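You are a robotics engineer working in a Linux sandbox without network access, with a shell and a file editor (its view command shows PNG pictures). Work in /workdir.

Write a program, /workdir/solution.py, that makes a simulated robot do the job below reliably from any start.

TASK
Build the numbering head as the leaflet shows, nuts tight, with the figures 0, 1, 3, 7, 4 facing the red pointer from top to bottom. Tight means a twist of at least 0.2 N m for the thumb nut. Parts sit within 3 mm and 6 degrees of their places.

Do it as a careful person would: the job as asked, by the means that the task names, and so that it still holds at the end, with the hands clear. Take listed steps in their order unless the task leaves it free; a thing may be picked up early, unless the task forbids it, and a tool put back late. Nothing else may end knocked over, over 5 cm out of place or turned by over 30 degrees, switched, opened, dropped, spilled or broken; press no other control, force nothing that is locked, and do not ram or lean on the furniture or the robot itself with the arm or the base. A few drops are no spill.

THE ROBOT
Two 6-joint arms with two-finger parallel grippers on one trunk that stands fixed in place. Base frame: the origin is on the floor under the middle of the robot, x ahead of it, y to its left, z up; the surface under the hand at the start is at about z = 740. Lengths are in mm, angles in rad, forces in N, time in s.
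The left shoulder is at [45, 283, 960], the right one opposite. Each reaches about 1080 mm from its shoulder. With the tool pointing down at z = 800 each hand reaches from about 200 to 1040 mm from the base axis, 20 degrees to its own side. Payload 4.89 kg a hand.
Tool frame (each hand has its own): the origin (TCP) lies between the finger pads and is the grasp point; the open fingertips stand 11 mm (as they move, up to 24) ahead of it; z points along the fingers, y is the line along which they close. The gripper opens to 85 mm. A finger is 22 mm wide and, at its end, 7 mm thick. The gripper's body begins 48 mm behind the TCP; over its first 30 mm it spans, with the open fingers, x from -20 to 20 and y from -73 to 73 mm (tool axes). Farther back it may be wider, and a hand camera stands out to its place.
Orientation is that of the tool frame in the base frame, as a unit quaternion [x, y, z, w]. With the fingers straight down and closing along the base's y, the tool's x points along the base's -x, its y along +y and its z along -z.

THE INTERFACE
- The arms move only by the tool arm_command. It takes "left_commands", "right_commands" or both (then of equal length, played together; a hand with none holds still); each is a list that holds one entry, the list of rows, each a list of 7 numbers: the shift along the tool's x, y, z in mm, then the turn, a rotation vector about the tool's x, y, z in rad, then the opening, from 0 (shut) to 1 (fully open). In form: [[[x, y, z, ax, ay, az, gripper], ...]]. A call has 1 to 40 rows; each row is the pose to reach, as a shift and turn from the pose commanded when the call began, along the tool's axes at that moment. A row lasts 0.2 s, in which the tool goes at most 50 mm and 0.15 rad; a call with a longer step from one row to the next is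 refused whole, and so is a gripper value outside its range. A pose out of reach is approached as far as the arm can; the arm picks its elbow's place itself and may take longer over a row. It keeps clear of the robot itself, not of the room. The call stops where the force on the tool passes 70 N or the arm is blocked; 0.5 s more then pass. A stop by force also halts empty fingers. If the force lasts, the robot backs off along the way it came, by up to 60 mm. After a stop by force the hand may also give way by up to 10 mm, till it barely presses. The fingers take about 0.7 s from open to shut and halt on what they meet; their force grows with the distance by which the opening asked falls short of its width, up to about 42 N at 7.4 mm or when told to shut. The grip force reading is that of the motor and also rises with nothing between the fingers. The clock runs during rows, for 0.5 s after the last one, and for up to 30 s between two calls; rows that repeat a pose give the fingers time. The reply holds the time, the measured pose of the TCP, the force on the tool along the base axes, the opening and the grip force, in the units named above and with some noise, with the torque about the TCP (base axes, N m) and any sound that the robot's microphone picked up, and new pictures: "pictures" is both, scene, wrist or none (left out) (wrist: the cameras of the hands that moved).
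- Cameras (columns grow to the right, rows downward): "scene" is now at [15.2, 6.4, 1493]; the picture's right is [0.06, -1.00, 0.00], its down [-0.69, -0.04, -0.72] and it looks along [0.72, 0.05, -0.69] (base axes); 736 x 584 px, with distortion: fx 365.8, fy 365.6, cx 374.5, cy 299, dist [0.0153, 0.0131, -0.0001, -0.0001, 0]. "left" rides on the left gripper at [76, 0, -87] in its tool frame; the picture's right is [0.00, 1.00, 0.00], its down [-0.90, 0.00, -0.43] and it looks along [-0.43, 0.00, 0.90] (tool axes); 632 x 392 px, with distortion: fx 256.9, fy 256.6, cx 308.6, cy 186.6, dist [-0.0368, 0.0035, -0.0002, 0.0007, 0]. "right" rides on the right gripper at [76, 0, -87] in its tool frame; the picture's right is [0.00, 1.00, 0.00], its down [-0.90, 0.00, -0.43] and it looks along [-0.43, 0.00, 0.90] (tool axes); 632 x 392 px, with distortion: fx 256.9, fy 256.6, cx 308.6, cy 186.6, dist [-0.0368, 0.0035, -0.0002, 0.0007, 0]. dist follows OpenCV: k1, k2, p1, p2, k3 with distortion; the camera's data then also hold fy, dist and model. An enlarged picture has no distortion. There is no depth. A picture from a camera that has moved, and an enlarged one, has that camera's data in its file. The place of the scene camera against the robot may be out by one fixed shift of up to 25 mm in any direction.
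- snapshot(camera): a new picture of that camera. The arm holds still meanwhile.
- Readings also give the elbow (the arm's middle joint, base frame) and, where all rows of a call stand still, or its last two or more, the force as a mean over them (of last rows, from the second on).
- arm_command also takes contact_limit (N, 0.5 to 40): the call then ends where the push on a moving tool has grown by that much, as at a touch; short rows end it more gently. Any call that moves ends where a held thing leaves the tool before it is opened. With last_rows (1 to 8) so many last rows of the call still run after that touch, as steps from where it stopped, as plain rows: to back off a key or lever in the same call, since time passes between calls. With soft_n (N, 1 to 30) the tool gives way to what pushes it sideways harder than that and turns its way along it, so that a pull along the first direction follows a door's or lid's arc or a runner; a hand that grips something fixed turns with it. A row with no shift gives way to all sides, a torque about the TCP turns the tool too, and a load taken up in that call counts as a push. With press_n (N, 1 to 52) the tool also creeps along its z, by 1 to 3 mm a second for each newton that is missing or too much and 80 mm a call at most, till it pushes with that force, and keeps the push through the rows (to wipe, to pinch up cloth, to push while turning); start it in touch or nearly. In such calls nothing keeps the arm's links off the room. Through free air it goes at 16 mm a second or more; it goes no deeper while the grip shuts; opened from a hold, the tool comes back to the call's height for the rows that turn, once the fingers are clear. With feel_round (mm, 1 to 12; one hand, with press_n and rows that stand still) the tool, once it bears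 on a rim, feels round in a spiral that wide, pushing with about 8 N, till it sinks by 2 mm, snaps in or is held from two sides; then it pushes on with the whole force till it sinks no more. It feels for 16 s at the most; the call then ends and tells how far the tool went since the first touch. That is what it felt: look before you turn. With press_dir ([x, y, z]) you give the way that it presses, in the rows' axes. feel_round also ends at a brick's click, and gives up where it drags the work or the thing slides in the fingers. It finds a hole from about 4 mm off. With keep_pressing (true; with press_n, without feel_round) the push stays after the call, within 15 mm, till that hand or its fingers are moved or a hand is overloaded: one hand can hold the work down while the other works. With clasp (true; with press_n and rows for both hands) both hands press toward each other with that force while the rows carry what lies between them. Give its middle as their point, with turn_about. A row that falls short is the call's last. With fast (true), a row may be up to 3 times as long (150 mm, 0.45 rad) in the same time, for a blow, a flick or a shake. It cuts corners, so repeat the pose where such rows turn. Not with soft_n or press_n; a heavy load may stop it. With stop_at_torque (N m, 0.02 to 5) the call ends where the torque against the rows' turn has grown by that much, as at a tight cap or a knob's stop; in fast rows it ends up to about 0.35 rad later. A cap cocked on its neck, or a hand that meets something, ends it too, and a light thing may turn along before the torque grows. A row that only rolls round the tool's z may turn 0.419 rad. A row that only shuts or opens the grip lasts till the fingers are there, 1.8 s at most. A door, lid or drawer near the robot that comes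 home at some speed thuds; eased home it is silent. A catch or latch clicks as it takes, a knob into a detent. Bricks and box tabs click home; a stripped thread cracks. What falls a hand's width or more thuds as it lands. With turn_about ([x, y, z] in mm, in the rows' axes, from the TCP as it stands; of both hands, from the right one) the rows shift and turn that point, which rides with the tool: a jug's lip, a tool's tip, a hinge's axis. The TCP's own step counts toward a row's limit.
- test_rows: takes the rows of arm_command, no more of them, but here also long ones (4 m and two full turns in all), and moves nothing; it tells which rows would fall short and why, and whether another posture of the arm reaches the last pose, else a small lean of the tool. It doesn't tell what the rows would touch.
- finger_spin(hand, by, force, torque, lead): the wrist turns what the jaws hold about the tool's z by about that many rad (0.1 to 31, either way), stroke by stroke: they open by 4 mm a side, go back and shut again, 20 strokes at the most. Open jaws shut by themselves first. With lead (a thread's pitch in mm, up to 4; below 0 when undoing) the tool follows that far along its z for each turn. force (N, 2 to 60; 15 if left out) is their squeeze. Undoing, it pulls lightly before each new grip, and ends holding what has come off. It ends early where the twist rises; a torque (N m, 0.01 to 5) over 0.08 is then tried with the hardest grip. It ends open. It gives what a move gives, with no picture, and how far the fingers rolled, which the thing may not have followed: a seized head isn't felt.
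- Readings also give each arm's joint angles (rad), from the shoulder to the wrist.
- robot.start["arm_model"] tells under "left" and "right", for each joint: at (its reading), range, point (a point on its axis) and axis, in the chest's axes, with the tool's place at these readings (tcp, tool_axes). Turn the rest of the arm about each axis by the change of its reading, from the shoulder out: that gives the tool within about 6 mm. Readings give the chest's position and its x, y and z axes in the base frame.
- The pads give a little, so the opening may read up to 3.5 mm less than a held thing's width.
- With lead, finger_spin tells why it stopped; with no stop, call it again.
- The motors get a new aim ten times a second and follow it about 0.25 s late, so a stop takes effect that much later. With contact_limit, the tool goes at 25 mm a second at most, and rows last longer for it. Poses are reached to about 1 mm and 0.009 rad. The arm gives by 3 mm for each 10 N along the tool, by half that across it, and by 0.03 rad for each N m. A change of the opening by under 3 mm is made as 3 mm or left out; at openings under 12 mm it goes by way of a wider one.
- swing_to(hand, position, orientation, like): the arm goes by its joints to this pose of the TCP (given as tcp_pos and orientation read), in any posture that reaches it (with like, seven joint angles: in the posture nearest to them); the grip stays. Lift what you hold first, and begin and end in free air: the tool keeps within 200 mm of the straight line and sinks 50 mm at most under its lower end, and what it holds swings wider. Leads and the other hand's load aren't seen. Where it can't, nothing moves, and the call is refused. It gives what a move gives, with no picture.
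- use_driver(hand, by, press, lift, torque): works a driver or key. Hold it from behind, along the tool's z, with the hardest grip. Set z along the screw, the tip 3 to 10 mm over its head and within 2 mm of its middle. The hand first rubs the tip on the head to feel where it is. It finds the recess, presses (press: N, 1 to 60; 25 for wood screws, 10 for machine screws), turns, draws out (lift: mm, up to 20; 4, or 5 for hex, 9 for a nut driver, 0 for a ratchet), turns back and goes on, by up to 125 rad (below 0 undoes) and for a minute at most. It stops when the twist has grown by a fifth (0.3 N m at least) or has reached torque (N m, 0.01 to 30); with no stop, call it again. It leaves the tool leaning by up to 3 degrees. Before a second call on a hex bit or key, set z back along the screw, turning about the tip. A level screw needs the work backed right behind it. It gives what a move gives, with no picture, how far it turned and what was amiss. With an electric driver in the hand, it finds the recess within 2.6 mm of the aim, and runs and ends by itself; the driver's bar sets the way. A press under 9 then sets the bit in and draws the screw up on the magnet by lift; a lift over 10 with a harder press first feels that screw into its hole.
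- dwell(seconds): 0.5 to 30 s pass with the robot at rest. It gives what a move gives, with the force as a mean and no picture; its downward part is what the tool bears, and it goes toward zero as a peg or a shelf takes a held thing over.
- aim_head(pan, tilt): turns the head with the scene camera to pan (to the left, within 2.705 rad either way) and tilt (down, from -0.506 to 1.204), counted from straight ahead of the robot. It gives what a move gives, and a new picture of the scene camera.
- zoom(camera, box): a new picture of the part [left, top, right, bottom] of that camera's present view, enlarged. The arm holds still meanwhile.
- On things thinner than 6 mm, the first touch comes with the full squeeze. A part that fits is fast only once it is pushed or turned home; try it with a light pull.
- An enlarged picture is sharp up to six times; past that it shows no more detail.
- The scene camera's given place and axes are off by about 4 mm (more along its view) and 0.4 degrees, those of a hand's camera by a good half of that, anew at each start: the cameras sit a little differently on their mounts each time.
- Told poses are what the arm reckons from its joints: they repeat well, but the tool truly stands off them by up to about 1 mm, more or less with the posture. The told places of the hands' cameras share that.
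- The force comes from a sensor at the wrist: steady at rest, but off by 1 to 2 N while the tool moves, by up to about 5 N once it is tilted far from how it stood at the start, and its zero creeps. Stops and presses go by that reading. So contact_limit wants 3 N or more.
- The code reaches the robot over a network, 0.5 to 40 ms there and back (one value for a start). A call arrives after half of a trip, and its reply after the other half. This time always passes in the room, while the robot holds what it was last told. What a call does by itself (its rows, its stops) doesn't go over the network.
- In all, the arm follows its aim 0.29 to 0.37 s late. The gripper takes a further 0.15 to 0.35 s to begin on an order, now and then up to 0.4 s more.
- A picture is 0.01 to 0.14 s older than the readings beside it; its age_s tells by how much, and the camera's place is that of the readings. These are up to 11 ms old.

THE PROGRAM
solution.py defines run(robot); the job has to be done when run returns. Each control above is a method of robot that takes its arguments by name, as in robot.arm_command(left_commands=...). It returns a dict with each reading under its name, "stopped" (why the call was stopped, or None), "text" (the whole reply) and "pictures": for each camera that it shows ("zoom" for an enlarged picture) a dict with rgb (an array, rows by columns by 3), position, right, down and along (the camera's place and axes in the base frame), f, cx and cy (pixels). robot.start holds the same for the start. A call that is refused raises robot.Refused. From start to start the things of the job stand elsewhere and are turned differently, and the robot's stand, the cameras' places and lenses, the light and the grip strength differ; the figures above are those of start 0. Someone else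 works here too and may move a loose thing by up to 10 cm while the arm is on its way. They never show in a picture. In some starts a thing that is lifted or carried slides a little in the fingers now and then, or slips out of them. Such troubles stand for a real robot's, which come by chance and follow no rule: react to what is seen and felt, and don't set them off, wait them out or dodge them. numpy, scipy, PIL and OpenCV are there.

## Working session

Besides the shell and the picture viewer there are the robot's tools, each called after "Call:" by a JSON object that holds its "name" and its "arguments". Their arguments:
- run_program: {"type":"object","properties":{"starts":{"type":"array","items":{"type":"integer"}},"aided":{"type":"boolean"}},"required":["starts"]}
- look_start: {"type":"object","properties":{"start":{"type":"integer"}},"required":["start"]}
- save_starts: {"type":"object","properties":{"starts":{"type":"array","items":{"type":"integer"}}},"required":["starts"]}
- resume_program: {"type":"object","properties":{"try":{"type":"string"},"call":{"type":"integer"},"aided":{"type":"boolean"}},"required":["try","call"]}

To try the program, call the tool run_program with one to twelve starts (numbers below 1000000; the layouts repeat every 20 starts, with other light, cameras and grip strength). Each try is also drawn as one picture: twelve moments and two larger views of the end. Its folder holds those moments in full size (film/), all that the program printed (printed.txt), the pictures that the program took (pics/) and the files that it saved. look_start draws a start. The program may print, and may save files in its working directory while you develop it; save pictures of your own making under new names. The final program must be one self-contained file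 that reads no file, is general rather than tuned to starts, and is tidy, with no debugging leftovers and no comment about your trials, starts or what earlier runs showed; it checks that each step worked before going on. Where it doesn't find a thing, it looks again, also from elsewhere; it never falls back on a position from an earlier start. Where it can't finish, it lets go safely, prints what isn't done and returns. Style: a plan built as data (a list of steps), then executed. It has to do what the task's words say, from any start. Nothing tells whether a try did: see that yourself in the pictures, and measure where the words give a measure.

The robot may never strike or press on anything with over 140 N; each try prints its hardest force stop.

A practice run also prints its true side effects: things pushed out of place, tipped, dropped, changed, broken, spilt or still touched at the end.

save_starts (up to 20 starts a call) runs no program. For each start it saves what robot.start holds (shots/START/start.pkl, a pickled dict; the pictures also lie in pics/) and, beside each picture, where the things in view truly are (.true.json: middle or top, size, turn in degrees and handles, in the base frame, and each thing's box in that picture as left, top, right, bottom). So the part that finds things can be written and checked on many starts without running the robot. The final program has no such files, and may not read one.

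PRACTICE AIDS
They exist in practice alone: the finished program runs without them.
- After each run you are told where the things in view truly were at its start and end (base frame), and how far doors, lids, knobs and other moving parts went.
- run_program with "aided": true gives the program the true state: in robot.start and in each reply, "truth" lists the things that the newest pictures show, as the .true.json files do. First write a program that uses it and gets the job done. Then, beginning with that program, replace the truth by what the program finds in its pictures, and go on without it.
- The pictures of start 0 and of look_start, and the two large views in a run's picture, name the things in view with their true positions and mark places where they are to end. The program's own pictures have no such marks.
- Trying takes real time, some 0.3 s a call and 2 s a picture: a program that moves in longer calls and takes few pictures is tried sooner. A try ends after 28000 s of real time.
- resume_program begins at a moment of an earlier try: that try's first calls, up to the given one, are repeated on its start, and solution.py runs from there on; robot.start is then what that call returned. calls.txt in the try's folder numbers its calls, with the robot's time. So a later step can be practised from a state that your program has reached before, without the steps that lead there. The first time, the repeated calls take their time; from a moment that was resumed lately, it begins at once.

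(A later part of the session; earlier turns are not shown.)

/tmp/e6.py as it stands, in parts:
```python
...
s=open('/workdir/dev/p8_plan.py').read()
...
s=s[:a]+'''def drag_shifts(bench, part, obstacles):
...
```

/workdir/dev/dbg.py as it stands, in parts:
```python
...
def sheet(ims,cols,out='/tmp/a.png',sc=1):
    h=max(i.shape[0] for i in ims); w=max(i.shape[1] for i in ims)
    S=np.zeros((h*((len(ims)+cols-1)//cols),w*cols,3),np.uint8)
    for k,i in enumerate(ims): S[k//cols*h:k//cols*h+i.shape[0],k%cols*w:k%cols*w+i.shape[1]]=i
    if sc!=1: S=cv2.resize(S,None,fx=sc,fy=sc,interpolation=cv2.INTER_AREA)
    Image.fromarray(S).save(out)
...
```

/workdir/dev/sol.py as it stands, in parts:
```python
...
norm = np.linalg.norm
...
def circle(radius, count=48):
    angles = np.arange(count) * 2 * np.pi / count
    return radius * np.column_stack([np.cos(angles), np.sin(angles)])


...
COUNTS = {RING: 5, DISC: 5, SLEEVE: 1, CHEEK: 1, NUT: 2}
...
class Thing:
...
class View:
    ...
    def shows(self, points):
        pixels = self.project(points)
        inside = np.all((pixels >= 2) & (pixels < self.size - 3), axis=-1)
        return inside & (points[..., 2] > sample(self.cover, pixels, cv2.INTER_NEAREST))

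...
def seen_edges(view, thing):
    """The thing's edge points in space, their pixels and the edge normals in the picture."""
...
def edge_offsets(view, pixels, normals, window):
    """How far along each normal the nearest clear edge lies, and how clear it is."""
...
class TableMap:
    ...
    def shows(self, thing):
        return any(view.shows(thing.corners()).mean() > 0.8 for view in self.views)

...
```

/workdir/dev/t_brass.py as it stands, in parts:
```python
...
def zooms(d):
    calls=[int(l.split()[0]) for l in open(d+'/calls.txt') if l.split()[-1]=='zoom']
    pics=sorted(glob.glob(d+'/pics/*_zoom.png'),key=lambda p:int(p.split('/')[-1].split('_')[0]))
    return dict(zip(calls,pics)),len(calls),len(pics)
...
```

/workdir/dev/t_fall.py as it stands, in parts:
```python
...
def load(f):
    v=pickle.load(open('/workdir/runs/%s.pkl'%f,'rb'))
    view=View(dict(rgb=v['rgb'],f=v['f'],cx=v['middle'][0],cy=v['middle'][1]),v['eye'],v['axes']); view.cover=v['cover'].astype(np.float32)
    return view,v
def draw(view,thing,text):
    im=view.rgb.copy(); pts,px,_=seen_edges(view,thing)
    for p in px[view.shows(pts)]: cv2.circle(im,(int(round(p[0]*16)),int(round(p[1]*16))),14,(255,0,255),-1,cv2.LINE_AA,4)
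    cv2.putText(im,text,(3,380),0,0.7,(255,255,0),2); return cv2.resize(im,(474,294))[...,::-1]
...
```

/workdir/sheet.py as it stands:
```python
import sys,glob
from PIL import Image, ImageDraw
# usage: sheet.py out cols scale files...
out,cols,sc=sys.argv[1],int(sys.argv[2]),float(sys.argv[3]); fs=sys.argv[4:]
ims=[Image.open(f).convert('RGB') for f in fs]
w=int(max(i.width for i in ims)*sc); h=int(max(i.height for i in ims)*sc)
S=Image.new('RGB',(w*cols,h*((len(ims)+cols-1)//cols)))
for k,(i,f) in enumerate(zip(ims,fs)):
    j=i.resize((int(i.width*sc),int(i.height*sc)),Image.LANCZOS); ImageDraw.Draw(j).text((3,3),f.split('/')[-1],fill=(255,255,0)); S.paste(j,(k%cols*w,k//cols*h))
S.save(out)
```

Call:
{"name": "run_program", "arguments": {"starts": [103,61,52,53,55,56,57,59,60,62]}}

```text
start 103: the program ran to its end; ended at 979 s after 367 calls; force stops 0; side effects: none; picture: runs/036_start103/film.png
truly, at the start (base frame, mm): numbering head base middle [900.0, 110.0, 805.0], turned 93.0 degrees; spacer ring middle [776.0, -177.0, 758.0], turned -112.0 degrees; figure disc middle [856.0, -49.0, 746.0], turned -83.0 degrees; spacer ring middle [832.0, -199.0, 758.0], turned -112.0 degrees; figure disc middle [831.0, 489.0, 746.0], turned 41.0 degrees; spacer ring middle [887.0, -221.0, 758.0], turned -112.0 degrees; figure disc middle [855.0, 243.0, 746.0], turned 35.0 degrees; spacer ring middle [943.0, -244.0, 758.0], turned -112.0 degrees; figure disc middle [868.0, 378.0, 746.0], turned 100.0 degrees; spacer ring middle [999.0, -266.0, 758.0], turned -112.0 degrees; figure disc middle [984.0, 448.0, 746.0], turned -87.0 degrees; distance sleeve middle [949.0, -85.0, 795.0], turned -98.0 degrees; top cheek middle [717.0,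 88.0, 744.0], turned -151.0 degrees; thumb nut middle [828.0, -359.0, 747.0], turned -147.0 degrees; thumb nut middle [764.0, -102.0, 747.0], turned -109.0 degrees; spacer board middle [887.0, -221.0, 748.0], turned -112.0 degrees
truly, at the end (base frame, mm): numbering head base middle [878.0, 116.0, 805.0], turned 86.0 degrees; spacer ring middle [892.0, 115.0, 760.0], turned -111.0 degrees; figure disc middle [892.0, 115.0, 805.0], turned -22.0 degrees; spacer ring middle [892.0, 114.0, 778.0], turned -109.0 degrees; figure disc middle [892.0, 114.0, 769.0], turned -58.0 degrees; spacer ring middle [892.0, 115.0, 796.0], turned -88.0 degrees; figure disc middle [892.0, 114.0, 787.0], turned -165.0 degrees; spacer ring middle [892.0, 115.0, 814.0], turned -89.0 degrees; figure disc middle [892.0, 115.0, 823.0], turned 50.0 degrees; figure disc middle [892.0, 114.0, 841.0], turned 86.0 degrees; distance sleeve middle [838.0, 119.0, 803.0], turned -99.0 degrees; top cheek middle [865.0, 117.0, 851.0], turned -94.0 degrees; thumb nut middle [892.0, 115.0, 862.0], turned -155.0 degrees; thumb nut middle [838.0, 119.0, 863.0], turned -130.0 degrees
The numbering head is built and both nuts are tight.

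start 61: the program ran to its end; ended at 688 s after 360 calls; force stops 0; side effects: none; picture: runs/036_start61/film.png
truly, at the start (base frame, mm): numbering head base middle [850.0, -42.0, 805.0], turned -100.0 degrees; spacer ring middle [717.0, -270.0, 758.0], turned -91.0 degrees; figure disc middle [844.0, 90.0, 746.0], turned -28.0 degrees; spacer ring middle [777.0, -271.0, 758.0], turned -91.0 degrees; figure disc middle [727.0, 260.0, 746.0], turned 82.0 degrees; spacer ring middle [837.0, -272.0, 758.0], turned -91.0 degrees; figure disc middle [901.0, 213.0, 746.0], turned 34.0 degrees; spacer ring middle [897.0, -273.0, 758.0], turned -91.0 degrees; figure disc middle [879.0, 300.0, 746.0], turned -143.0 degrees; spacer ring middle [957.0, -274.0, 758.0], turned -91.0 degrees; figure disc middle [844.0, 411.0, 746.0], turned 117.0 degrees; distance sleeve middle [921.0, -158.0, 795.0], turned -96.0 degrees; top cheek middle [819.0, -153.0, 744.0], turned 96.0 degrees; thumb nut middle [1038.0, -416.0, 747.0], turned -56.0 degrees; thumb nut middle [1026.0, -294.0, 747.0], turned -4.0 degrees; spacer board middle [837.0, -272.0, 748.0], turned -91.0 degrees
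truly, at the end (base frame, mm): numbering head base middle [826.0, -53.0, 805.0], turned -92.0 degrees; spacer ring middle [812.0, -52.0, 760.0], turned -85.0 degrees; figure disc middle [954.0, 59.0, 764.0], turned -160.0 degrees; spacer ring middle [812.0, -52.0, 778.0], turned -90.0 degrees; figure disc middle [812.0, -52.0, 769.0], turned 123.0 degrees; spacer ring middle [812.0, -52.0, 796.0], turned -90.0 degrees; figure disc middle [812.0, -52.0, 823.0], turned -128.0 degrees; spacer ring middle [812.0, -52.0, 814.0], turned -90.0 degrees; figure disc middle [812.0, -52.0, 805.0], turned 160.0 degrees; spacer ring middle [812.0, -52.0, 832.0], turned -89.0 degrees; figure disc middle [812.0, -52.0, 787.0], turned 16.0 degrees; distance sleeve middle [921.0, -158.0, 795.0], turned -96.0 degrees; top cheek middle [819.0, -153.0, 744.0], turned 96.0 degrees; thumb nut middle [1038.0, -416.0, 747.0], turned -56.0 degrees; thumb nut middle [1026.0, -294.0, 747.0], turned -4.0 degrees
put on the disc with figure 7: the figure disc slipped out of the fingers
put on the disc with figure 7: the figure disc slipped out of the fingers
put on the disc with figure 0: no way to get at the figure disc
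put on the disc with figure 0: no way to get at the figure disc
put on the disc with figure 0: no way to get at the figure disc
put on the disc with figure 0: no way to get at the figure disc
put on the disc with figure 0: no way to get at the figure disc
put on the disc with figure 0: no way to get at the figure disc
put on the disc with figure 0: no way to get at the figure disc
Not done: put on the disc with figure 0; put on the sleeve; check the top disc; put on the top cheek; put on the rear nut; tighten the rear nut; put on the front nut; tighten the front nut

start 52: the program ran to its end; ended at 929 s after 339 calls; force stops 0; side effects: none; picture: runs/036_start52/film.png
truly, at the start (base frame, mm): numbering head base middle [789.0, 65.0, 805.0], turned -7.0 degrees; spacer ring middle [645.0, -190.0, 758.0], turned -90.0 degrees; figure disc middle [728.0, 296.0, 746.0], turned 29.0 degrees; spacer ring middle [705.0, -189.0, 758.0], turned -90.0 degrees; figure disc middle [667.0, 517.0, 746.0], turned 82.0 degrees; spacer ring middle [765.0, -189.0, 758.0], turned -90.0 degrees; figure disc middle [862.0, 321.0, 746.0], turned 100.0 degrees; spacer ring middle [825.0, -189.0, 758.0], turned -90.0 degrees; figure disc middle [783.0, 186.0, 746.0], turned -39.0 degrees; spacer ring middle [885.0, -189.0, 758.0], turned -90.0 degrees; figure disc middle [814.0, 552.0, 746.0], turned -15.0 degrees; distance sleeve middle [756.0, -104.0, 795.0], turned -65.0 degrees; top cheek middle [679.0, 88.0, 744.0], turned -156.0 degrees; thumb nut middle [790.0, -326.0, 747.0], turned -4.0 degrees; thumb nut middle [1062.0, -199.0, 747.0], turned -152.0 degrees; spacer board middle [765.0, -189.0, 748.0], turned -90.0 degrees
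truly, at the end (base frame, mm): numbering head base middle [789.0, 66.0, 805.0], turned -7.0 degrees; spacer ring middle [787.0, 52.0, 760.0], turned -119.0 degrees; figure disc middle [787.0, 52.0, 787.0], turned 101.0 degrees; spacer ring middle [787.0, 52.0, 778.0], turned -23.0 degrees; figure disc middle [787.0, 52.0, 769.0], turned -153.0 degrees; spacer ring middle [787.0, 52.0, 796.0], turned -37.0 degrees; figure disc middle [787.0, 52.0, 841.0], turned -6.0 degrees; spacer ring middle [788.0, 52.0, 814.0], turned -45.0 degrees; figure disc middle [787.0, 52.0, 805.0], turned -115.0 degrees; figure disc middle [788.0, 51.0, 823.0], turned -43.0 degrees; distance sleeve middle [794.0, 105.0, 803.0], turned -56.0 degrees; top cheek middle [790.0, 79.0, 851.0], turned 173.0 degrees; thumb nut middle [794.0, 105.0, 863.0], turned -19.0 degrees; thumb nut middle [787.0, 52.0, 862.0], turned 171.0 degrees
The numbering head is built and both nuts are tight.

start 53: the program ran to its end; ended at 941 s after 343 calls; force stops 0; side effects: none; picture: runs/036_start53/film.png
truly, at the start (base frame, mm): numbering head base middle [817.0, 73.0, 805.0], turned 108.0 degrees; spacer ring middle [745.0, -235.0, 758.0], turned -104.0 degrees; figure disc middle [690.0, 43.0, 746.0], turned 150.0 degrees; spacer ring middle [803.0, -249.0, 758.0], turned -104.0 degrees; figure disc middle [732.0, 425.0, 746.0], turned -26.0 degrees; spacer ring middle [861.0, -264.0, 758.0], turned -104.0 degrees; figure disc middle [887.0, 279.0, 746.0], turned -17.0 degrees; spacer ring middle [919.0, -279.0, 758.0], turned -104.0 degrees; figure disc middle [740.0, 211.0, 746.0], turned 28.0 degrees; spacer ring middle [977.0, -293.0, 758.0], turned -104.0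 degrees; figure disc middle [895.0, 420.0, 746.0], turned 84.0 degrees; distance sleeve middle [901.0, -129.0, 795.0], turned -82.0 degrees; top cheek middle [828.0, -76.0, 744.0], turned 17.0 degrees; thumb nut middle [1086.0, -189.0, 747.0], turned -170.0 degrees; thumb nut middle [746.0, -109.0, 747.0], turned -156.0 degrees; spacer board middle [861.0, -264.0, 748.0], turned -104.0 degrees
truly, at the end (base frame, mm): numbering head base middle [817.0, 73.0, 805.0], turned 108.0 degrees; spacer ring middle [830.0, 77.0, 760.0], turned -106.0 degrees; figure disc middle [830.0, 77.0, 769.0], turned -36.0 degrees; spacer ring middle [830.0, 77.0, 778.0], turned -104.0 degrees; figure disc middle [831.0, 77.0, 787.0], turned -143.0 degrees; spacer ring middle [831.0, 77.0, 796.0], turned -106.0 degrees; figure disc middle [830.0, 77.0, 823.0], turned 73.0 degrees; spacer ring middle [830.0, 77.0, 814.0], turned -105.0 degrees; figure disc middle [830.0, 77.0, 805.0], turned 1.0 degrees; spacer ring middle [830.0, 77.0, 832.0], turned -104.0 degrees; figure disc middle [830.0, 77.0, 841.0], turned 108.0 degrees; distance sleeve middle [779.0, 60.0, 803.0], turned -80.0 degrees; top cheek middle [804.0, 68.0, 851.0], turned 108.0 degrees; thumb nut middle [830.0, 77.0, 862.0], turned 151.0 degrees; thumb nut middle [779.0, 60.0, 863.0], turned -170.0 degrees
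The numbering head is built and both nuts are tight.

start 55: the program ran to its end; ended at 859 s after 326 calls; force stops 0; side effects: none; picture: runs/036_start55/film.png
truly, at the start (base frame, mm): numbering head base middle [738.0, -63.0, 805.0], turned 112.0 degrees; spacer ring middle [740.0, -344.0, 758.0], turned -96.0 degrees; figure disc middle [872.0, -30.0, 746.0], turned -158.0 degrees; spacer ring middle [800.0, -350.0, 758.0], turned -96.0 degrees; figure disc middle [744.0, 105.0, 746.0], turned -116.0 degrees; spacer ring middle [860.0, -356.0, 758.0], turned -96.0 degrees; figure disc middle [852.0, 378.0, 746.0], turned 174.0 degrees; spacer ring middle [919.0, -362.0, 758.0], turned -96.0 degrees; figure disc middle [836.0, 177.0, 746.0], turned 38.0 degrees; spacer ring middle [979.0, -368.0, 758.0], turned -96.0 degrees; figure disc middle [708.0, 229.0, 746.0], turned 168.0 degrees; distance sleeve middle [883.0, -161.0, 795.0], turned -62.0 degrees; top cheek middle [667.0, -349.0, 744.0], turned 178.0 degrees; thumb nut middle [1085.0, -389.0, 747.0], turned 30.0 degrees; thumb nut middle [786.0, -218.0, 747.0], turned -90.0 degrees
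truly, at the end (base frame, mm): numbering head base middle [738.0, -64.0, 805.0], turned 112.0 degrees; spacer ring middle [750.0, -59.0, 760.0], turned -98.0 degrees; figure disc middle [751.0, -59.0, 841.0], turned 112.0 degrees; spacer ring middle [751.0, -58.0, 778.0], turned -99.0 degrees; figure disc middle [751.0, -58.0, 787.0], turned -138.0 degrees; spacer ring middle [751.0, -59.0, 796.0], turned -97.0 degrees; figure disc middle [750.0, -58.0, 823.0], turned 76.0 degrees; spacer ring middle [751.0, -59.0, 814.0], turned -96.0 degrees; figure disc middle [751.0, -59.0, 805.0], turned 4.0 degrees; spacer ring middle [751.0, -58.0, 832.0], turned -96.0 degrees; figure disc middle [751.0, -58.0, 769.0], turned -33.0 degrees; distance sleeve middle [700.0, -78.0, 803.0], turned -67.0 degrees; top cheek middle [725.0, -68.0, 851.0], turned -68.0 degrees; thumb nut middle [751.0, -59.0, 862.0], turned -25.0 degrees; thumb nut middle [701.0, -78.0, 863.0], turned -107.0 degrees
The numbering head is built and both nuts are tight.

start 56: the program ran to its end; ended at 898 s after 333 calls; force stops 0; side effects: none; picture: runs/036_start56/film.png
truly, at the start (base frame, mm): numbering head base middle [844.0, -29.0, 805.0], turned -143.0 degrees; spacer ring middle [694.0, -281.0, 758.0], turned -86.0 degrees; figure disc middle [665.0, 277.0, 746.0], turned -20.0 degrees; spacer ring middle [754.0, -278.0, 758.0], turned -86.0 degrees; figure disc middle [647.0, 193.0, 746.0], turned 179.0 degrees; spacer ring middle [813.0, -274.0, 758.0], turned -86.0 degrees; figure disc middle [681.0, -94.0, 746.0], turned 107.0 degrees; spacer ring middle [873.0, -270.0, 758.0], turned -86.0 degrees; figure disc middle [837.0, 158.0, 746.0], turned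 -94.0 degrees; spacer ring middle [933.0, -266.0, 758.0], turned -86.0 degrees; figure disc middle [843.0, 288.0, 746.0], turned 101.0 degrees; distance sleeve middle [766.0, -182.0, 795.0], turned -103.0 degrees; top cheek middle [721.0, 67.0, 744.0], turned 17.0 degrees; thumb nut middle [607.0, -248.0, 747.0], turned -122.0 degrees; thumb nut middle [1013.0, -254.0, 747.0], turned -171.0 degrees; spacer board middle [813.0, -274.0, 748.0], turned -86.0 degrees
truly, at the end (base frame, mm): numbering head base middle [844.0, -29.0, 805.0], turned -143.0 degrees; spacer ring middle [836.0, -18.0, 760.0], turned -108.0 degrees; figure disc middle [836.0, -18.0, 787.0], turned -35.0 degrees; spacer ring middle [836.0, -18.0, 778.0], turned -109.0 degrees; figure disc middle [836.0, -18.0, 769.0], turned 73.0 degrees; spacer ring middle [835.0, -18.0, 796.0], turned -109.0 degrees; figure disc middle [836.0, -18.0, 805.0], turned 109.0 degrees; spacer ring middle [835.0, -17.0, 814.0], turned -100.0 degrees; figure disc middle [835.0, -18.0, 823.0], turned -179.0 degrees; figure disc middle [836.0, -18.0, 841.0], turned -143.0 degrees; distance sleeve middle [868.0, -61.0, 803.0], turned -103.0 degrees; top cheek middle [852.0, -40.0, 851.0], turned 37.0 degrees; thumb nut middle [868.0, -61.0, 863.0], turned -129.0 degrees; thumb nut middle [836.0, -18.0, 862.0], turned 133.0 degrees
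put on the front nut: the thumb nut isn't where it was
The numbering head is built and both nuts are tight.

start 57: the program ran to its end; ended at 983 s after 374 calls; force stops 0; side effects: none; picture: runs/036_start57/film.png
truly, at the start (base frame, mm): numbering head base middle [816.0, 16.0, 805.0], turned -127.0 degrees; spacer ring middle [734.0, -207.0, 758.0], turned -92.0 degrees; figure disc middle [821.0, 160.0, 746.0], turned 30.0 degrees; spacer ring middle [794.0, -209.0, 758.0], turned -92.0 degrees; figure disc middle [690.0, 66.0, 746.0], turned -95.0 degrees; spacer ring middle [854.0, -210.0, 758.0], turned -92.0 degrees; figure disc middle [742.0, 340.0, 746.0], turned 150.0 degrees; spacer ring middle [914.0, -212.0, 758.0], turned -92.0 degrees; figure disc middle [907.0, 422.0, 746.0], turned 113.0 degrees; spacer ring middle [974.0, -213.0, 758.0], turned -92.0 degrees; figure disc middle [770.0, 480.0, 746.0], turned -30.0 degrees; distance sleeve middle [871.0, -119.0, 795.0], turned -75.0 degrees; top cheek middle [776.0, -383.0, 744.0], turned 115.0 degrees; thumb nut middle [925.0, -299.0, 747.0], turned 63.0 degrees; thumb nut middle [840.0, -281.0, 747.0], turned -52.0 degrees; spacer board middle [854.0, -210.0, 748.0], turned -92.0 degrees
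truly, at the end (base frame, mm): numbering head base middle [811.0, 16.0, 805.0], turned -125.0 degrees; spacer ring middle [799.0, 24.0, 760.0], turned -87.0 degrees; figure disc middle [799.0, 24.0, 823.0], turned -161.0 degrees; spacer ring middle [799.0, 24.0, 778.0], turned -101.0 degrees; figure disc middle [799.0, 24.0, 769.0], turned 92.0 degrees; spacer ring middle [799.0, 24.0, 796.0], turned -91.0 degrees; figure disc middle [799.0, 24.0, 787.0], turned -18.0 degrees; spacer ring middle [800.0, 24.0, 814.0], turned -92.0 degrees; figure disc middle [799.0, 24.0, 841.0], turned -124.0 degrees; figure disc middle [800.0, 24.0, 805.0], turned 127.0 degrees; distance sleeve middle [844.0, -8.0, 803.0], turned -66.0 degrees; top cheek middle [821.0, 9.0, 851.0], turned 55.0 degrees; thumb nut middle [799.0, 24.0, 862.0], turned 2.0 degrees; thumb nut middle [843.0, -7.0, 863.0], turned -65.0 degrees
put on the disc with figure 1: the figure disc isn't where it was
The numbering head is built and both nuts are tight.

start 59: the program ran to its end; ended at 948 s after 333 calls; force stops 0; side effects: none; picture: runs/036_start59/film.png
truly, at the start (base frame, mm): numbering head base middle [738.0, -29.0, 805.0], turned -102.0 degrees; spacer ring middle [756.0, -310.0, 758.0], turned -88.0 degrees; figure disc middle [870.0, -92.0, 746.0], turned -108.0 degrees; spacer ring middle [816.0, -307.0, 758.0], turned -88.0 degrees; figure disc middle [952.0, 270.0, 746.0], turned -1.0 degrees; spacer ring middle [876.0, -305.0, 758.0], turned -88.0 degrees; figure disc middle [827.0, 191.0, 746.0], turned -80.0 degrees; spacer ring middle [936.0, -302.0, 758.0], turned -88.0 degrees; figure disc middle [872.0, 424.0, 746.0], turned 28.0 degrees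; spacer ring middle [996.0, -300.0, 758.0], turned -88.0 degrees; figure disc middle [770.0, 302.0, 746.0], turned -111.0 degrees; distance sleeve middle [876.0, -205.0, 795.0], turned -90.0 degrees; top cheek middle [933.0, -445.0, 744.0], turned 56.0 degrees; thumb nut middle [712.0, -176.0, 747.0], turned -148.0 degrees; thumb nut middle [799.0, -139.0, 747.0], turned 97.0 degrees
truly, at the end (base frame, mm): numbering head base middle [738.0, -29.0, 805.0], turned -102.0 degrees; spacer ring middle [724.0, -26.0, 760.0], turned -85.0 degrees; figure disc middle [725.0, -26.0, 805.0], turned 151.0 degrees; spacer ring middle [724.0, -26.0, 778.0], turned -89.0 degrees; figure disc middle [724.0, -26.0, 841.0], turned -102.0 degrees; spacer ring middle [725.0, -26.0, 796.0], turned -88.0 degrees; figure disc middle [725.0, -26.0, 787.0], turned 6.0 degrees; spacer ring middle [724.0, -26.0, 814.0], turned -88.0 degrees; figure disc middle [725.0, -26.0, 823.0], turned -137.0 degrees; figure disc middle [725.0, -26.0, 769.0], turned 115.0 degrees; distance sleeve middle [777.0, -37.0, 803.0], turned -86.0 degrees; top cheek middle [750.0, -31.0, 851.0], turned 79.0 degrees; thumb nut middle [777.0, -37.0, 863.0], turned -162.0 degrees; thumb nut middle [725.0, -26.0, 862.0], turned 41.0 degrees
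The numbering head is built and both nuts are tight.

start 60: the program ran to its end; ended at 857 s after 323 calls; force stops 0; side effects: none; picture: runs/036_start60/film.png
truly, at the start (base frame, mm): numbering head base middle [748.0, -120.0, 805.0], turned -82.0 degrees; spacer ring middle [819.0, -249.0, 758.0], turned -87.0 degrees; figure disc middle [658.0, 210.0, 746.0], turned 67.0 degrees; spacer ring middle [879.0, -246.0, 758.0], turned -87.0 degrees; figure disc middle [772.0, 165.0, 746.0], turned 72.0 degrees; spacer ring middle [939.0, -243.0, 758.0], turned -87.0 degrees; figure disc middle [659.0, 300.0, 746.0], turned -170.0 degrees; spacer ring middle [999.0, -239.0, 758.0], turned -87.0 degrees; figure disc middle [718.0, 32.0, 746.0], turned -57.0 degrees; spacer ring middle [1059.0, -236.0, 758.0], turned -87.0 degrees; figure disc middle [699.0, 493.0, 746.0], turned -139.0 degrees; distance sleeve middle [863.0, -26.0, 795.0], turned -98.0 degrees; top cheek middle [638.0, 104.0, 744.0], turned 155.0 degrees; thumb nut middle [654.0, -322.0, 747.0], turned -171.0 degrees; thumb nut middle [703.0, -353.0, 747.0], turned -111.0 degrees; spacer board middle [939.0, -243.0, 748.0], turned -87.0 degrees
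truly, at the end (base frame, mm): numbering head base middle [748.0, -120.0, 805.0], turned -82.0 degrees; spacer ring middle [734.0, -122.0, 760.0], turned -92.0 degrees; figure disc middle [734.0, -121.0, 769.0], turned 134.0 degrees; spacer ring middle [735.0, -122.0, 778.0], turned -100.0 degrees; figure disc middle [734.0, -122.0, 841.0], turned -82.0 degrees; spacer ring middle [734.0, -122.0, 796.0], turned -87.0 degrees; figure disc middle [734.0, -122.0, 787.0], turned 27.0 degrees; spacer ring middle [734.0, -122.0, 814.0], turned -87.0 degrees; figure disc middle [735.0, -121.0, 823.0], turned -118.0 degrees; figure disc middle [735.0, -122.0, 805.0], turned 170.0 degrees; distance sleeve middle [788.0, -114.0, 803.0], turned -111.0 degrees; top cheek middle [761.0, -117.0, 851.0], turned 98.0 degrees; thumb nut middle [788.0, -114.0, 863.0], turned 172.0 degrees; thumb nut middle [734.0, -122.0, 862.0], turned -156.0 degrees
The numbering head is built and both nuts are tight.

start 62: the program ran to its end; ended at 861 s after 322 calls; force stops 0; side effects: none; picture: runs/036_start62/film.png
truly, at the start (base frame, mm): numbering head base middle [823.0, -78.0, 805.0], turned -30.0 degrees; spacer ring middle [686.0, -350.0, 758.0], turned -85.0 degrees; figure disc middle [781.0, 153.0, 746.0], turned -11.0 degrees; spacer ring middle [745.0, -344.0, 758.0], turned -85.0 degrees; figure disc middle [736.0, 231.0, 746.0], turned -178.0 degrees; spacer ring middle [805.0, -338.0, 758.0], turned -85.0 degrees; figure disc middle [662.0, -16.0, 746.0], turned -122.0 degrees; spacer ring middle [865.0, -333.0, 758.0], turned -85.0 degrees; figure disc middle [922.0, 231.0, 746.0], turned 163.0 degrees; spacer ring middle [925.0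, -327.0, 758.0], turned -85.0 degrees; figure disc middle [811.0, 336.0, 746.0], turned -50.0 degrees; distance sleeve middle [865.0, -220.0, 795.0], turned -99.0 degrees; top cheek middle [659.0, -125.0, 744.0], turned 29.0 degrees; thumb nut middle [785.0, -214.0, 747.0], turned 47.0 degrees; thumb nut middle [782.0, -504.0, 747.0], turned 35.0 degrees; spacer board middle [805.0, -338.0, 748.0], turned -85.0 degrees
truly, at the end (base frame, mm): numbering head base middle [823.0, -78.0, 805.0], turned -29.0 degrees; spacer ring middle [816.0, -90.0, 760.0], turned -65.0 degrees; figure disc middle [816.0, -90.0, 805.0], turned -137.0 degrees; spacer ring middle [816.0, -90.0, 778.0], turned -63.0 degrees; figure disc middle [816.0, -90.0, 787.0], turned 77.0 degrees; spacer ring middle [816.0, -90.0, 796.0], turned -62.0 degrees; figure disc middle [817.0, -90.0, 769.0], turned -173.0 degrees; spacer ring middle [816.0, -90.0, 814.0], turned -64.0 degrees; figure disc middle [816.0, -90.0, 841.0], turned -29.0 degrees; spacer ring middle [816.0, -90.0, 832.0], turned -62.0 degrees; figure disc middle [816.0, -90.0, 823.0], turned -66.0 degrees; distance sleeve middle [843.0, -43.0, 803.0], turned -114.0 degrees; top cheek middle [830.0, -66.0, 851.0], turned -29.0 degrees; thumb nut middle [816.0, -90.0, 862.0], turned 27.0 degrees; thumb nut middle [843.0, -43.0, 863.0], turned 23.0 degrees
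The numbering head is built and both nuts are tight.
```

```bash
cd /workdir; python3 dev/brief.py runs/036_start61 | cut -c1-900; grep -n -A14 'STEP put on the disc with figure 0' runs/036_start61/log.txt | cut -c1-420
```

```text
== runs/036_start61

0 t0 find the base : 
30 t69 bring the base:  g10.1 f-0  g10.1 f0 
48 t106 ring under 4: p.87 p.89 R(-0.0,0.00) g25.9 f0 h.73 d-0.4/0.3/1 drop72 s.70 z1.1 
66 t131 disc with 4: p.91 p.91 R(0.2,0.63) g46.8 f2 h.88 d-0.1/0.3/0 drop83 FELT3 s.77 z0.6 y-0.2 
85 t172 ring under 7: p.90 p.88 R(-0.0,0.00) g25.9 f1 h.71 d0.1/0.3/1 drop28 s.66 z0.2 
103 t198 disc with 7: p.87 p.90 R(0.1,0.16) g46.8 f1 <<112 the figure disc slipped out of the fingers>> s.64 z0.4 y-0.1 p.89 p.91 L(-1.5,0.00) g46.8 f-0 <<134 the figure disc slipped out of the fingers>> s.61 z1.1 y-0.2 s.67 z1.4 y0.0 p.93 p.95 L(0.8,0.16) g46.8 f-0 h.89 d0.2/0.3/0 drop19 s.75 z0.2 y0.2 
166 t322 ring under 3: p.89 p.84 R(-0.0,0.00) g25.9 f0 h.70 d-0.3/0.4/1 drop10 s.64 z0.0 
187 t358 disc with 3: p.91 p.91 L(0.0,0.00) g46.8 f1 h.84 d-0.0/-0.2/0 drop3 s.75 z0.5 y0.5 
208 t394 ring under 1: p.89 p.86 R(-0.0,0.00) g25.9 f1 h.71 d-0.3/0.5/1 drop6 s.70 z0.2 
229 t429 disc with 1: p.89 p.92 L(-0.0,0.00) g46.8 f1 h.94 d0.2/4.1/0 drop0 s.82 z0.4 y-0.1 
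251 t468 ring under 0: p.87 p.85 R(-0.0,0.00) g25.9 f1 h.72 d-0.8/0.3/1 drop8 s.70 z0.2 
272 t504 disc with 0: ANY p.81 <<275 no way to get at the figure disc>> s.56 z0.4 y0.0 s.56 z0.1 y-0.1 ANY p.78 <<289 no way to get at the figure disc>> s.56 z0.0 y0.1 s.57 z-0.1 y0.5 ANY p.80 <<303 no way to get at the figure disc>> s.54 z0.2 y0.1 s.58 z-0.2 y0.1 ANY p.81 <<317 no way to get at the figure disc>> s.60 z0.0 y0.2 s.63 z0.0 y0.0 ANY p.80 <<331 no way to get at the figure disc>> s.62 z-0.4 y0.1 ANY p.79 <<344 no way to get at the figure disc>> s.58 z0.5 y0.1 s.62 z-0.0 y0.3 ANY p.80 <<358 no way to get at the figure disc>>
185:272 t504 STEP put on the disc with figure 0
186-275 t509 plain disc[1130.01 -160.42  745.99] y29.9 a[-0.2  0.1] 0.19 any disc[1143.02 -143.98  763.38] y103.0 a[ 10.2 -56. ] 0.85
187-275 t509 part disc[1143.02 -143.98  763.38] y103.0 a[ 10.2 -56. ] 0.81
188-275 t509 TROUBLE no way to get at the figure disc
189-281 t521 base base[825.83 -51.92 749.09] y177.6 a[ 0.2 -0.2] 0.79
190-281 t521 survey base[825.83 -51.92 749.09] y177.6 a[ 0.2 -0.2] leaflet[1042.79   50.83  872.16] y-1.4 a[-50.8   1.3] board[ 834.92 -272.57  744.  ] y-1.0 a[0. 0.] disc[1127.78 -177.35  746.5 ] y5.5 a[0. 0.] nut[1034.02 -415.87  747.  ] y0.1 a[0. 0.] nut[1023.15 -294.24  747.  ] y-0.2 a[0. 0.] sleeve[ 919.86 -157.22  795.  ] y1.0 a[0. 0.] cheek[ 817.52 -152.11  744.01] y5.3 a[0. 0.]
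191-284 t532 base base[826.24 -53.14 748.88] y177.8 a[ 0.2 -0.1] 0.76
192-285 t532 seat disc[812.65 -52.81 823.88] y141.8 a[0.3 0.2] 0.56 disc[812.74 -52.81 823.5 ] y141.8 a[0. 0.]
193-286 t532 seat disc[812.69 -52.66 823.6 ] y141.7 a[ 0.4 -0.2] 0.56 disc[812.74 -52.81 823.5 ] y141.8 a[0. 0.]
194-286 t532 read 0.6833129 0.2863043 0.37694308
195-289 t537 plain disc[1129.21 -160.64  746.29] y-5.6 a[-0.2 -0.1] 0.20 any disc[1147.28 -143.32  764.54] y110.3 a[ 10.2 -56. ] 0.82
196-289 t537 part disc[1147.28 -143.32  764.54] y110.3 a[ 10.2 -56. ] 0.78
197-289 t537 TROUBLE no way to get at the figure disc
198-295 t549 base base[825.81 -51.92 749.08] y177.6 a[ 0.2 -0.2] 0.79
199-295 t549 survey base[825.81 -51.92 749.08] y177.6 a[ 0.2 -0.2] leaflet[1042.79   50.83  872.16] y-1.4 a[-50.8   1.3] board[ 834.92 -272.57  744.  ] y-1.0 a[0. 0.] disc[1127.56 -177.34  746.5 ] y5.4 a[0. 0.] nut[1034.16 -415.92  747.  ] y0.1 a[0. 0.] nut[1023.24 -294.32  747.  ] y-0.2 a[0. 0.] sleeve[ 919.75 -157.19  795.  ] y1.0 a[0. 0.] cheek[ 817.43 -152.08  744.01] y5.3 a[0. 0.]
```

View /workdir/runs/036_start61/film.png

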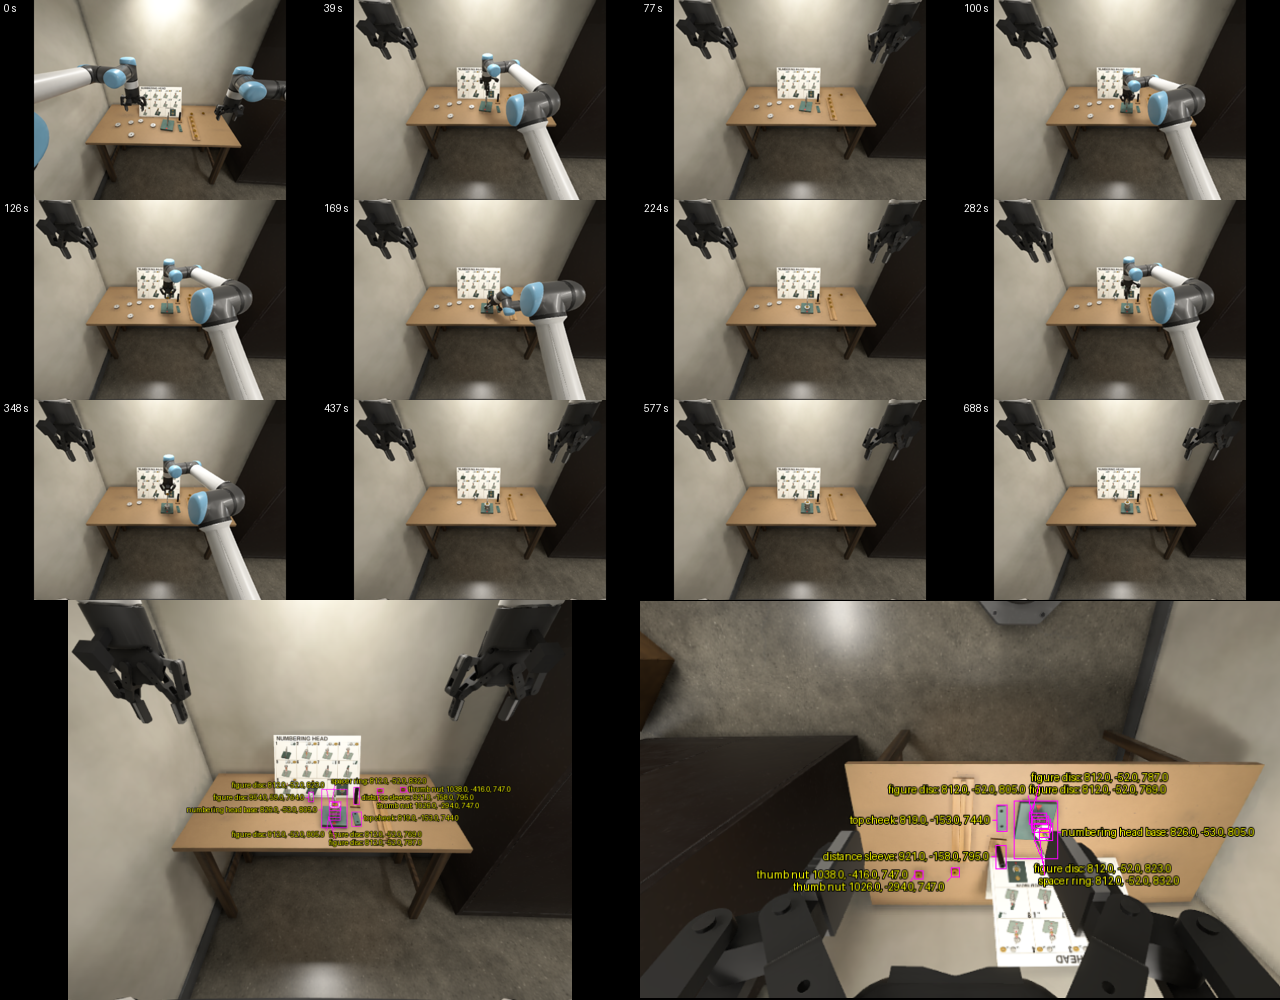

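```bash
cd /workdir && sed -n '/STEP put on the disc with figure 7/,/STEP put on the ring under figure 3/p' runs/036_start61/log.txt | cut -c1-700 | grep -v ' base base\| read '; python3 - <<'EOF'
import sys; sys.path.insert(0,'/workdir/dev')
from t_brass import zooms
Z,a,b=zooms('/workdir/runs/036_start61'); print([ (k,v.split('/')[-1]) for k,v in Z.items() if 274<k<282])
import os
os.system('cd /workdir; python3 sheet.py /tmp/s.png 2 1 runs/036_start61/fit_275_part.jpg runs/036_start61/fit_281_base.jpg '+' '.join(Z[k] for k in (279,280)))
EOF
```

```text
103 t198 STEP put on the disc with figure 7
103 t198 grasp right [845.87  91.25 764.6    0.18   0.16] 64.80 True
106 t204 part disc[844.07  88.93 747.03] y-118.0 a[0. 0.] 0.87
106 t204 grasp right [845.23  89.1  764.6    0.14   0.16] 64.80 True
108 t207 part disc[844.27  88.79 746.83] y-118.0 a[0. 0.] 0.90
108 t207 grasp right [845.4   88.95 764.6    0.14   0.16] 64.80 True
110 t211 grip [ 0.3  -0.05  0.1 ] 46.80 [-0.5, -0.7, 0.8]
112 t216 stopped arm_command stopped in row 18 (right hand): the held thing left the tool; the comm
112 t216 TROUBLE the figure disc slipped out of the fingers
119 t224 survey base[825.69 -51.9  749.08] y177.6 a[ 0.3 -0.2] leaflet[1042.79   50.83  872.16] y-1.4 a[-50.8   1.3] board[ 834.92 -272.9   744.  ] y-1.0 a[0. 0.] disc[848.   413.98 746.5 ] y10.6 a[0. 0.] disc[881.68 302.38 746.5 ] y21.0 a[0. 0.] disc[903.5  214.35 746.5 ] y13.9 a[0. 0.] disc[837.67  33.9  746.5 ] y13.1 a[0. 0.] disc[1134.32 -178.45  746.5 ] y6.7 a[0. 0.] ring[ 954.57 -273.6   758.5 ] y-1.0 a[0. 0.] ring[ 834.98 -271.42  758.5 ] y-1.0 a[0. 0.] ring[ 894.8  -272.57  758.5 ] y-1.0 a[0. 0.] nut[1023.13 -294.29  747.  ] y-0.2 a[0. 0.] nut[1034.06 -415.95  747.  ] y0.1 a[0. 0.] sleeve[ 919.73 -157.21  795.  ] y0.9 a[0. 0.]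 cheek[ 817.43 -152.1   744.01] y5.3 a[0. 0.]
123 t237 seat disc[811.97 -52.82 769.93] y33.7 a[ 0.6 -0.1] 0.64 disc[812.65 -52.77 769.5 ] y33.8 a[0. 0.]
123 t237 grasp left [837.67  33.9  763.14  -1.34   0.  ] 64.80 True
128 t252 part disc[837.53  33.12 746.73] y-68.8 a[0. 0.] 0.89
128 t252 grasp left [837.53  33.12 763.14  -1.52   0.  ] 64.80 True
130 t255 part disc[837.19  32.94 746.61] y-68.9 a[0. 0.] 0.91
130 t255 grasp left [837.19  32.94 763.14  -1.52   0.  ] 64.80 True
132 t259 grip [0.51 0.06 0.86] 46.80 [-0.6, -0.3, -0.2]
134 t263 stopped arm_command stopped in row 10 (left hand): the held thing left the tool; the comma
134 t263 TROUBLE the figure disc slipped out of the fingers
141 t271 survey base[825.69 -51.9  749.09] y177.6 a[ 0.3 -0.2] leaflet[1042.79   50.83  872.16] y-1.4 a[-50.8   1.3] board[ 834.92 -272.9   744.  ] y-1.0 a[0. 0.] disc[848.12 413.8  746.5 ] y0.8 a[0. 0.] disc[881.78 302.46 746.5 ] y21.3 a[0. 0.] disc[903.48 214.32 746.5 ] y18.9 a[0. 0.] disc[1127.24 -177.3   746.5 ] y11.8 a[0. 0.] ring[ 954.69 -273.6   758.5 ] y-1.0 a[0. 0.] ring[ 894.9  -272.48  758.5 ] y-1.0 a[0. 0.] ring[ 835.09 -271.37  758.5 ] y-1.0 a[0. 0.] nut[1034.16 -415.93  747.  ] y0.1 a[0. 0.] nut[1023.27 -294.28  747.  ] y-0.2 a[0. 0.] sleeve[ 919.86 -157.21  795.  ] y1.0 a[0. 0.] cheek[ 817.54 -152.1   744.01] y5.3 a[0. 0.]
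144 t282 seat disc[811.67 -52.95 770.56] y33.6 a[0.2 0. ] 0.61 disc[812.33 -53.06 769.5 ] y33.8 a[0. 0.]
145 t282 seat disc[811.66 -53.15 770.92] y33.8 a[ 0.5 -0.6] 0.67 disc[812.33 -53.06 769.5 ] y33.8 a[0. 0.]
145 t282 grasp left [849.16 414.16 764.6    0.33   0.16] 64.80 True
150 t297 part disc[843.98 411.09 746.35] y27.6 a[0. 0.] 0.93
150 t297 grasp left [844.73 411.86 764.6    0.8    0.16] 64.80 True
152 t300 part disc[843.73 411.01 746.84] y27.6 a[0. 0.] 0.95
152 t300 grasp left [844.53 411.83 764.6    0.8    0.16] 64.80 True
154 t304 grip [-0.43 -0.03  0.2 ] 46.80 [-0.6, 0.2, -0.3]
159 t313 held disc[ 3.74  0.13 17.88] y-162.0 a[-8.8 -0.2] 0.89 disc[ 3.59  0.   17.61] y-162.0 a[-8.9 -0.1]
161 t315 over [-0.05 -0.64 93.86]
162 t319 lowered 800.06 [ 0.05 -0.24 19.06] [-1.1, 0.3, -0.2]
166 t322 seat disc[812.89 -51.57 787.66] y-73.7 a[-0.1  0.1] 0.75 disc[812.46 -51.77 787.5 ] y-73.9 a[0. 0.]
166 t322 STEP put on the ring under figure 3
[(275, '314_zoom.png'), (278, '318_zoom.png'), (279, '319_zoom.png'), (280, '320_zoom.png'), (281, '321_zoom.png')]
```

View /tmp/s.png

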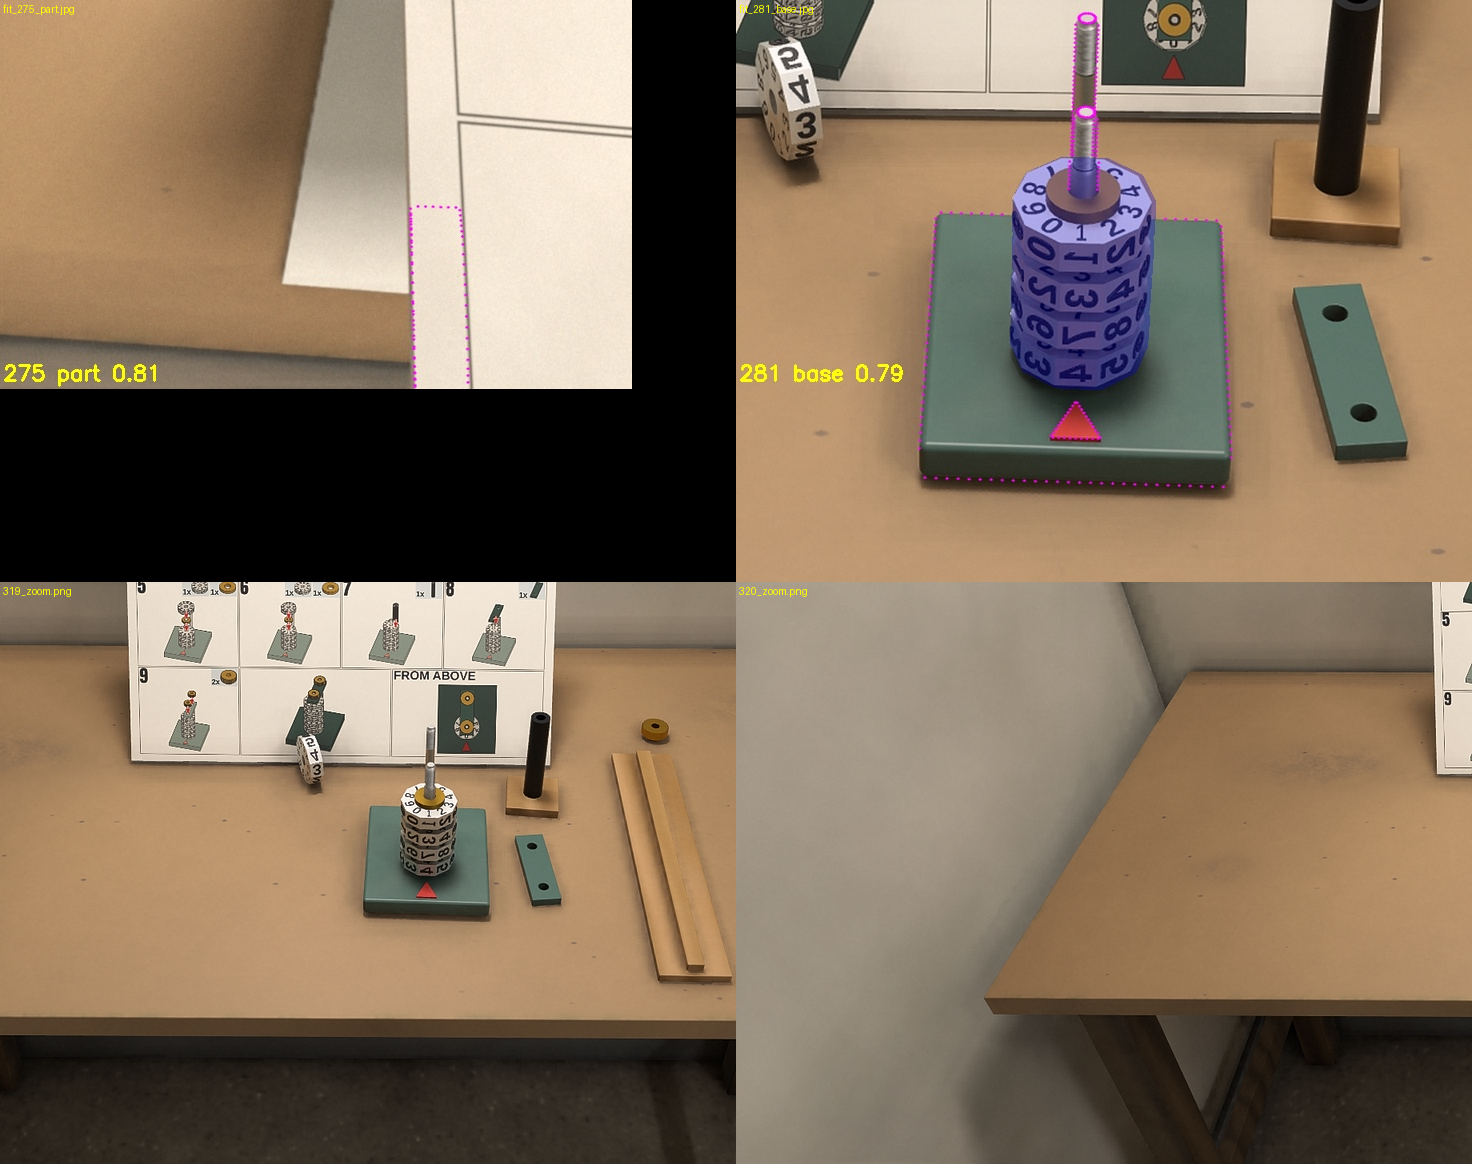

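```bash
cd /workdir && cat > dev/t_ghost.py <<'EOF'
import sys,glob,re
sys.path.insert(0,'/workdir/dev')
from t_fall import *
SH={s.name:s for s in COUNTS}
def allround(view,thing):
    points,pixels,normals=seen_edges(view,thing)
    offsets,clearness=edge_offsets(view,pixels,normals,2.0)
    agree=np.where(view.shows(points),clearness*np.exp(-(offsets/1.2)**2),0.15)
    w=(normals@circle(1,16)[:8].T)**8
    return (agree@w/(w.sum(axis=0)+1e-6)), w.sum(axis=0), agree[view.shows(points)].mean()
out=[]
for f in sorted(glob.glob('/workdir/runs/*/view_*.pkl')):
    view,v=load(f[14:-4]); th=Thing(SH[v['name']],v['centre'],v['taxes'])
    if th.is_flat: continue
    a,w,q=allround(view,th)
    if not q>0.38: continue
    out.append((f[14:-4],v['name'],q,a[w>0.25*np.median(w)].min(),th))
print(len(out))
pickle.dump([(o[0],o[1],o[2],o[3]) for o in out],open('/tmp/ghost.pkl','wb'))
seen=[];ims=[]
for o in sorted(out,key=lambda o:o[3]):
    if any(s[0].split('/')[0]==o[0].split('/')[0] and norm(s[4].centre-o[4].centre)<8 and abs(s[3]-o[3])<0.1 for s in seen): continue
    seen.append(o)
print(len(seen))
for o in seen[:48]:
    view,v=load(o[0]); ims.append(cv2.resize(draw(view,o[4],'%s q%.2f m%.2f'%(o[0].replace('_start','s').replace('/view',''),o[2],o[3])),(316,196)))
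while len(ims)%6: ims.append(ims[0]*0)
cv2.imwrite('/tmp/s.png',np.vstack([np.hstack(ims[i:i+6]) for i in range(0,len(ims),6)]))
print([round(o[3],2) for o in seen[48:]])
EOF
python3 dev/t_ghost.py 2>&1 | grep -v Warn
```

```text
344
151
[np.float64(0.32), np.float64(0.33), np.float64(0.33), np.float64(0.33), np.float64(0.34), np.float64(0.34), np.float64(0.36), np.float64(0.36), np.float64(0.36), np.float64(0.36), np.float64(0.37), np.float64(0.37), np.float64(0.38), np.float64(0.39), np.float64(0.39), np.float64(0.39), np.float64(0.4), np.float64(0.4), np.float64(0.41), np.float64(0.41), np.float64(0.41), np.float64(0.44), np.float64(0.45), np.float64(0.46), np.float64(0.47), np.float64(0.47), np.float64(0.47), np.float64(0.47), np.float64(0.49), np.float64(0.5), np.float64(0.51), np.float64(0.52), np.float64(0.52), np.float64(0.53), np.float64(0.54), np.float64(0.56), np.float64(0.56), np.float64(0.56), np.float64(0.57), np.float64(0.57), np.float64(0.57), np.float64(0.58), np.float64(0.59), np.float64(0.61), np.float64(0.61), np.float64(0.63), np.float64(0.66), np.float64(0.67), np.float64(0.67), np.float64(0.68), np.float64(0.68), np.float64(0.69), np.float64(0.7), np.float64(0.71), np.float64(0.72), np.float64(0.73), np.float64(0.73), np.float64(0.75), np.float64(0.75), np.float64(0.76), np.float64(0.77), np.float64(0.77), np.float64(0.78), np.float64(0.78), np.float64(0.78), np.float64(0.79), np.float64(0.79), np.float64(0.79), np.float64(0.79), np.float64(0.8), np.float64(0.8), np.float64(0.8), np.float64(0.8), np.float64(0.8), np.float64(0.81), np.float64(0.81), np.float64(0.81), np.float64(0.81), np.float64(0.81), np.float64(0.81), np.float64(0.82), np.float64(0.82), np.float64(0.82), np.float64(0.82), np.float64(0.82), np.float64(0.83), np.float64(0.84), np.float64(0.84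), np.float64(0.86), np.float64(0.87), np.float64(0.88), np.float64(0.88), np.float64(0.88), np.float64(0.89), np.float64(0.89), np.float64(0.91), np.float64(0.91), np.float64(0.94), np.float64(0.97), np.float64(0.98), np.float64(0.98), np.float64(0.98), np.float64(0.99)]
```

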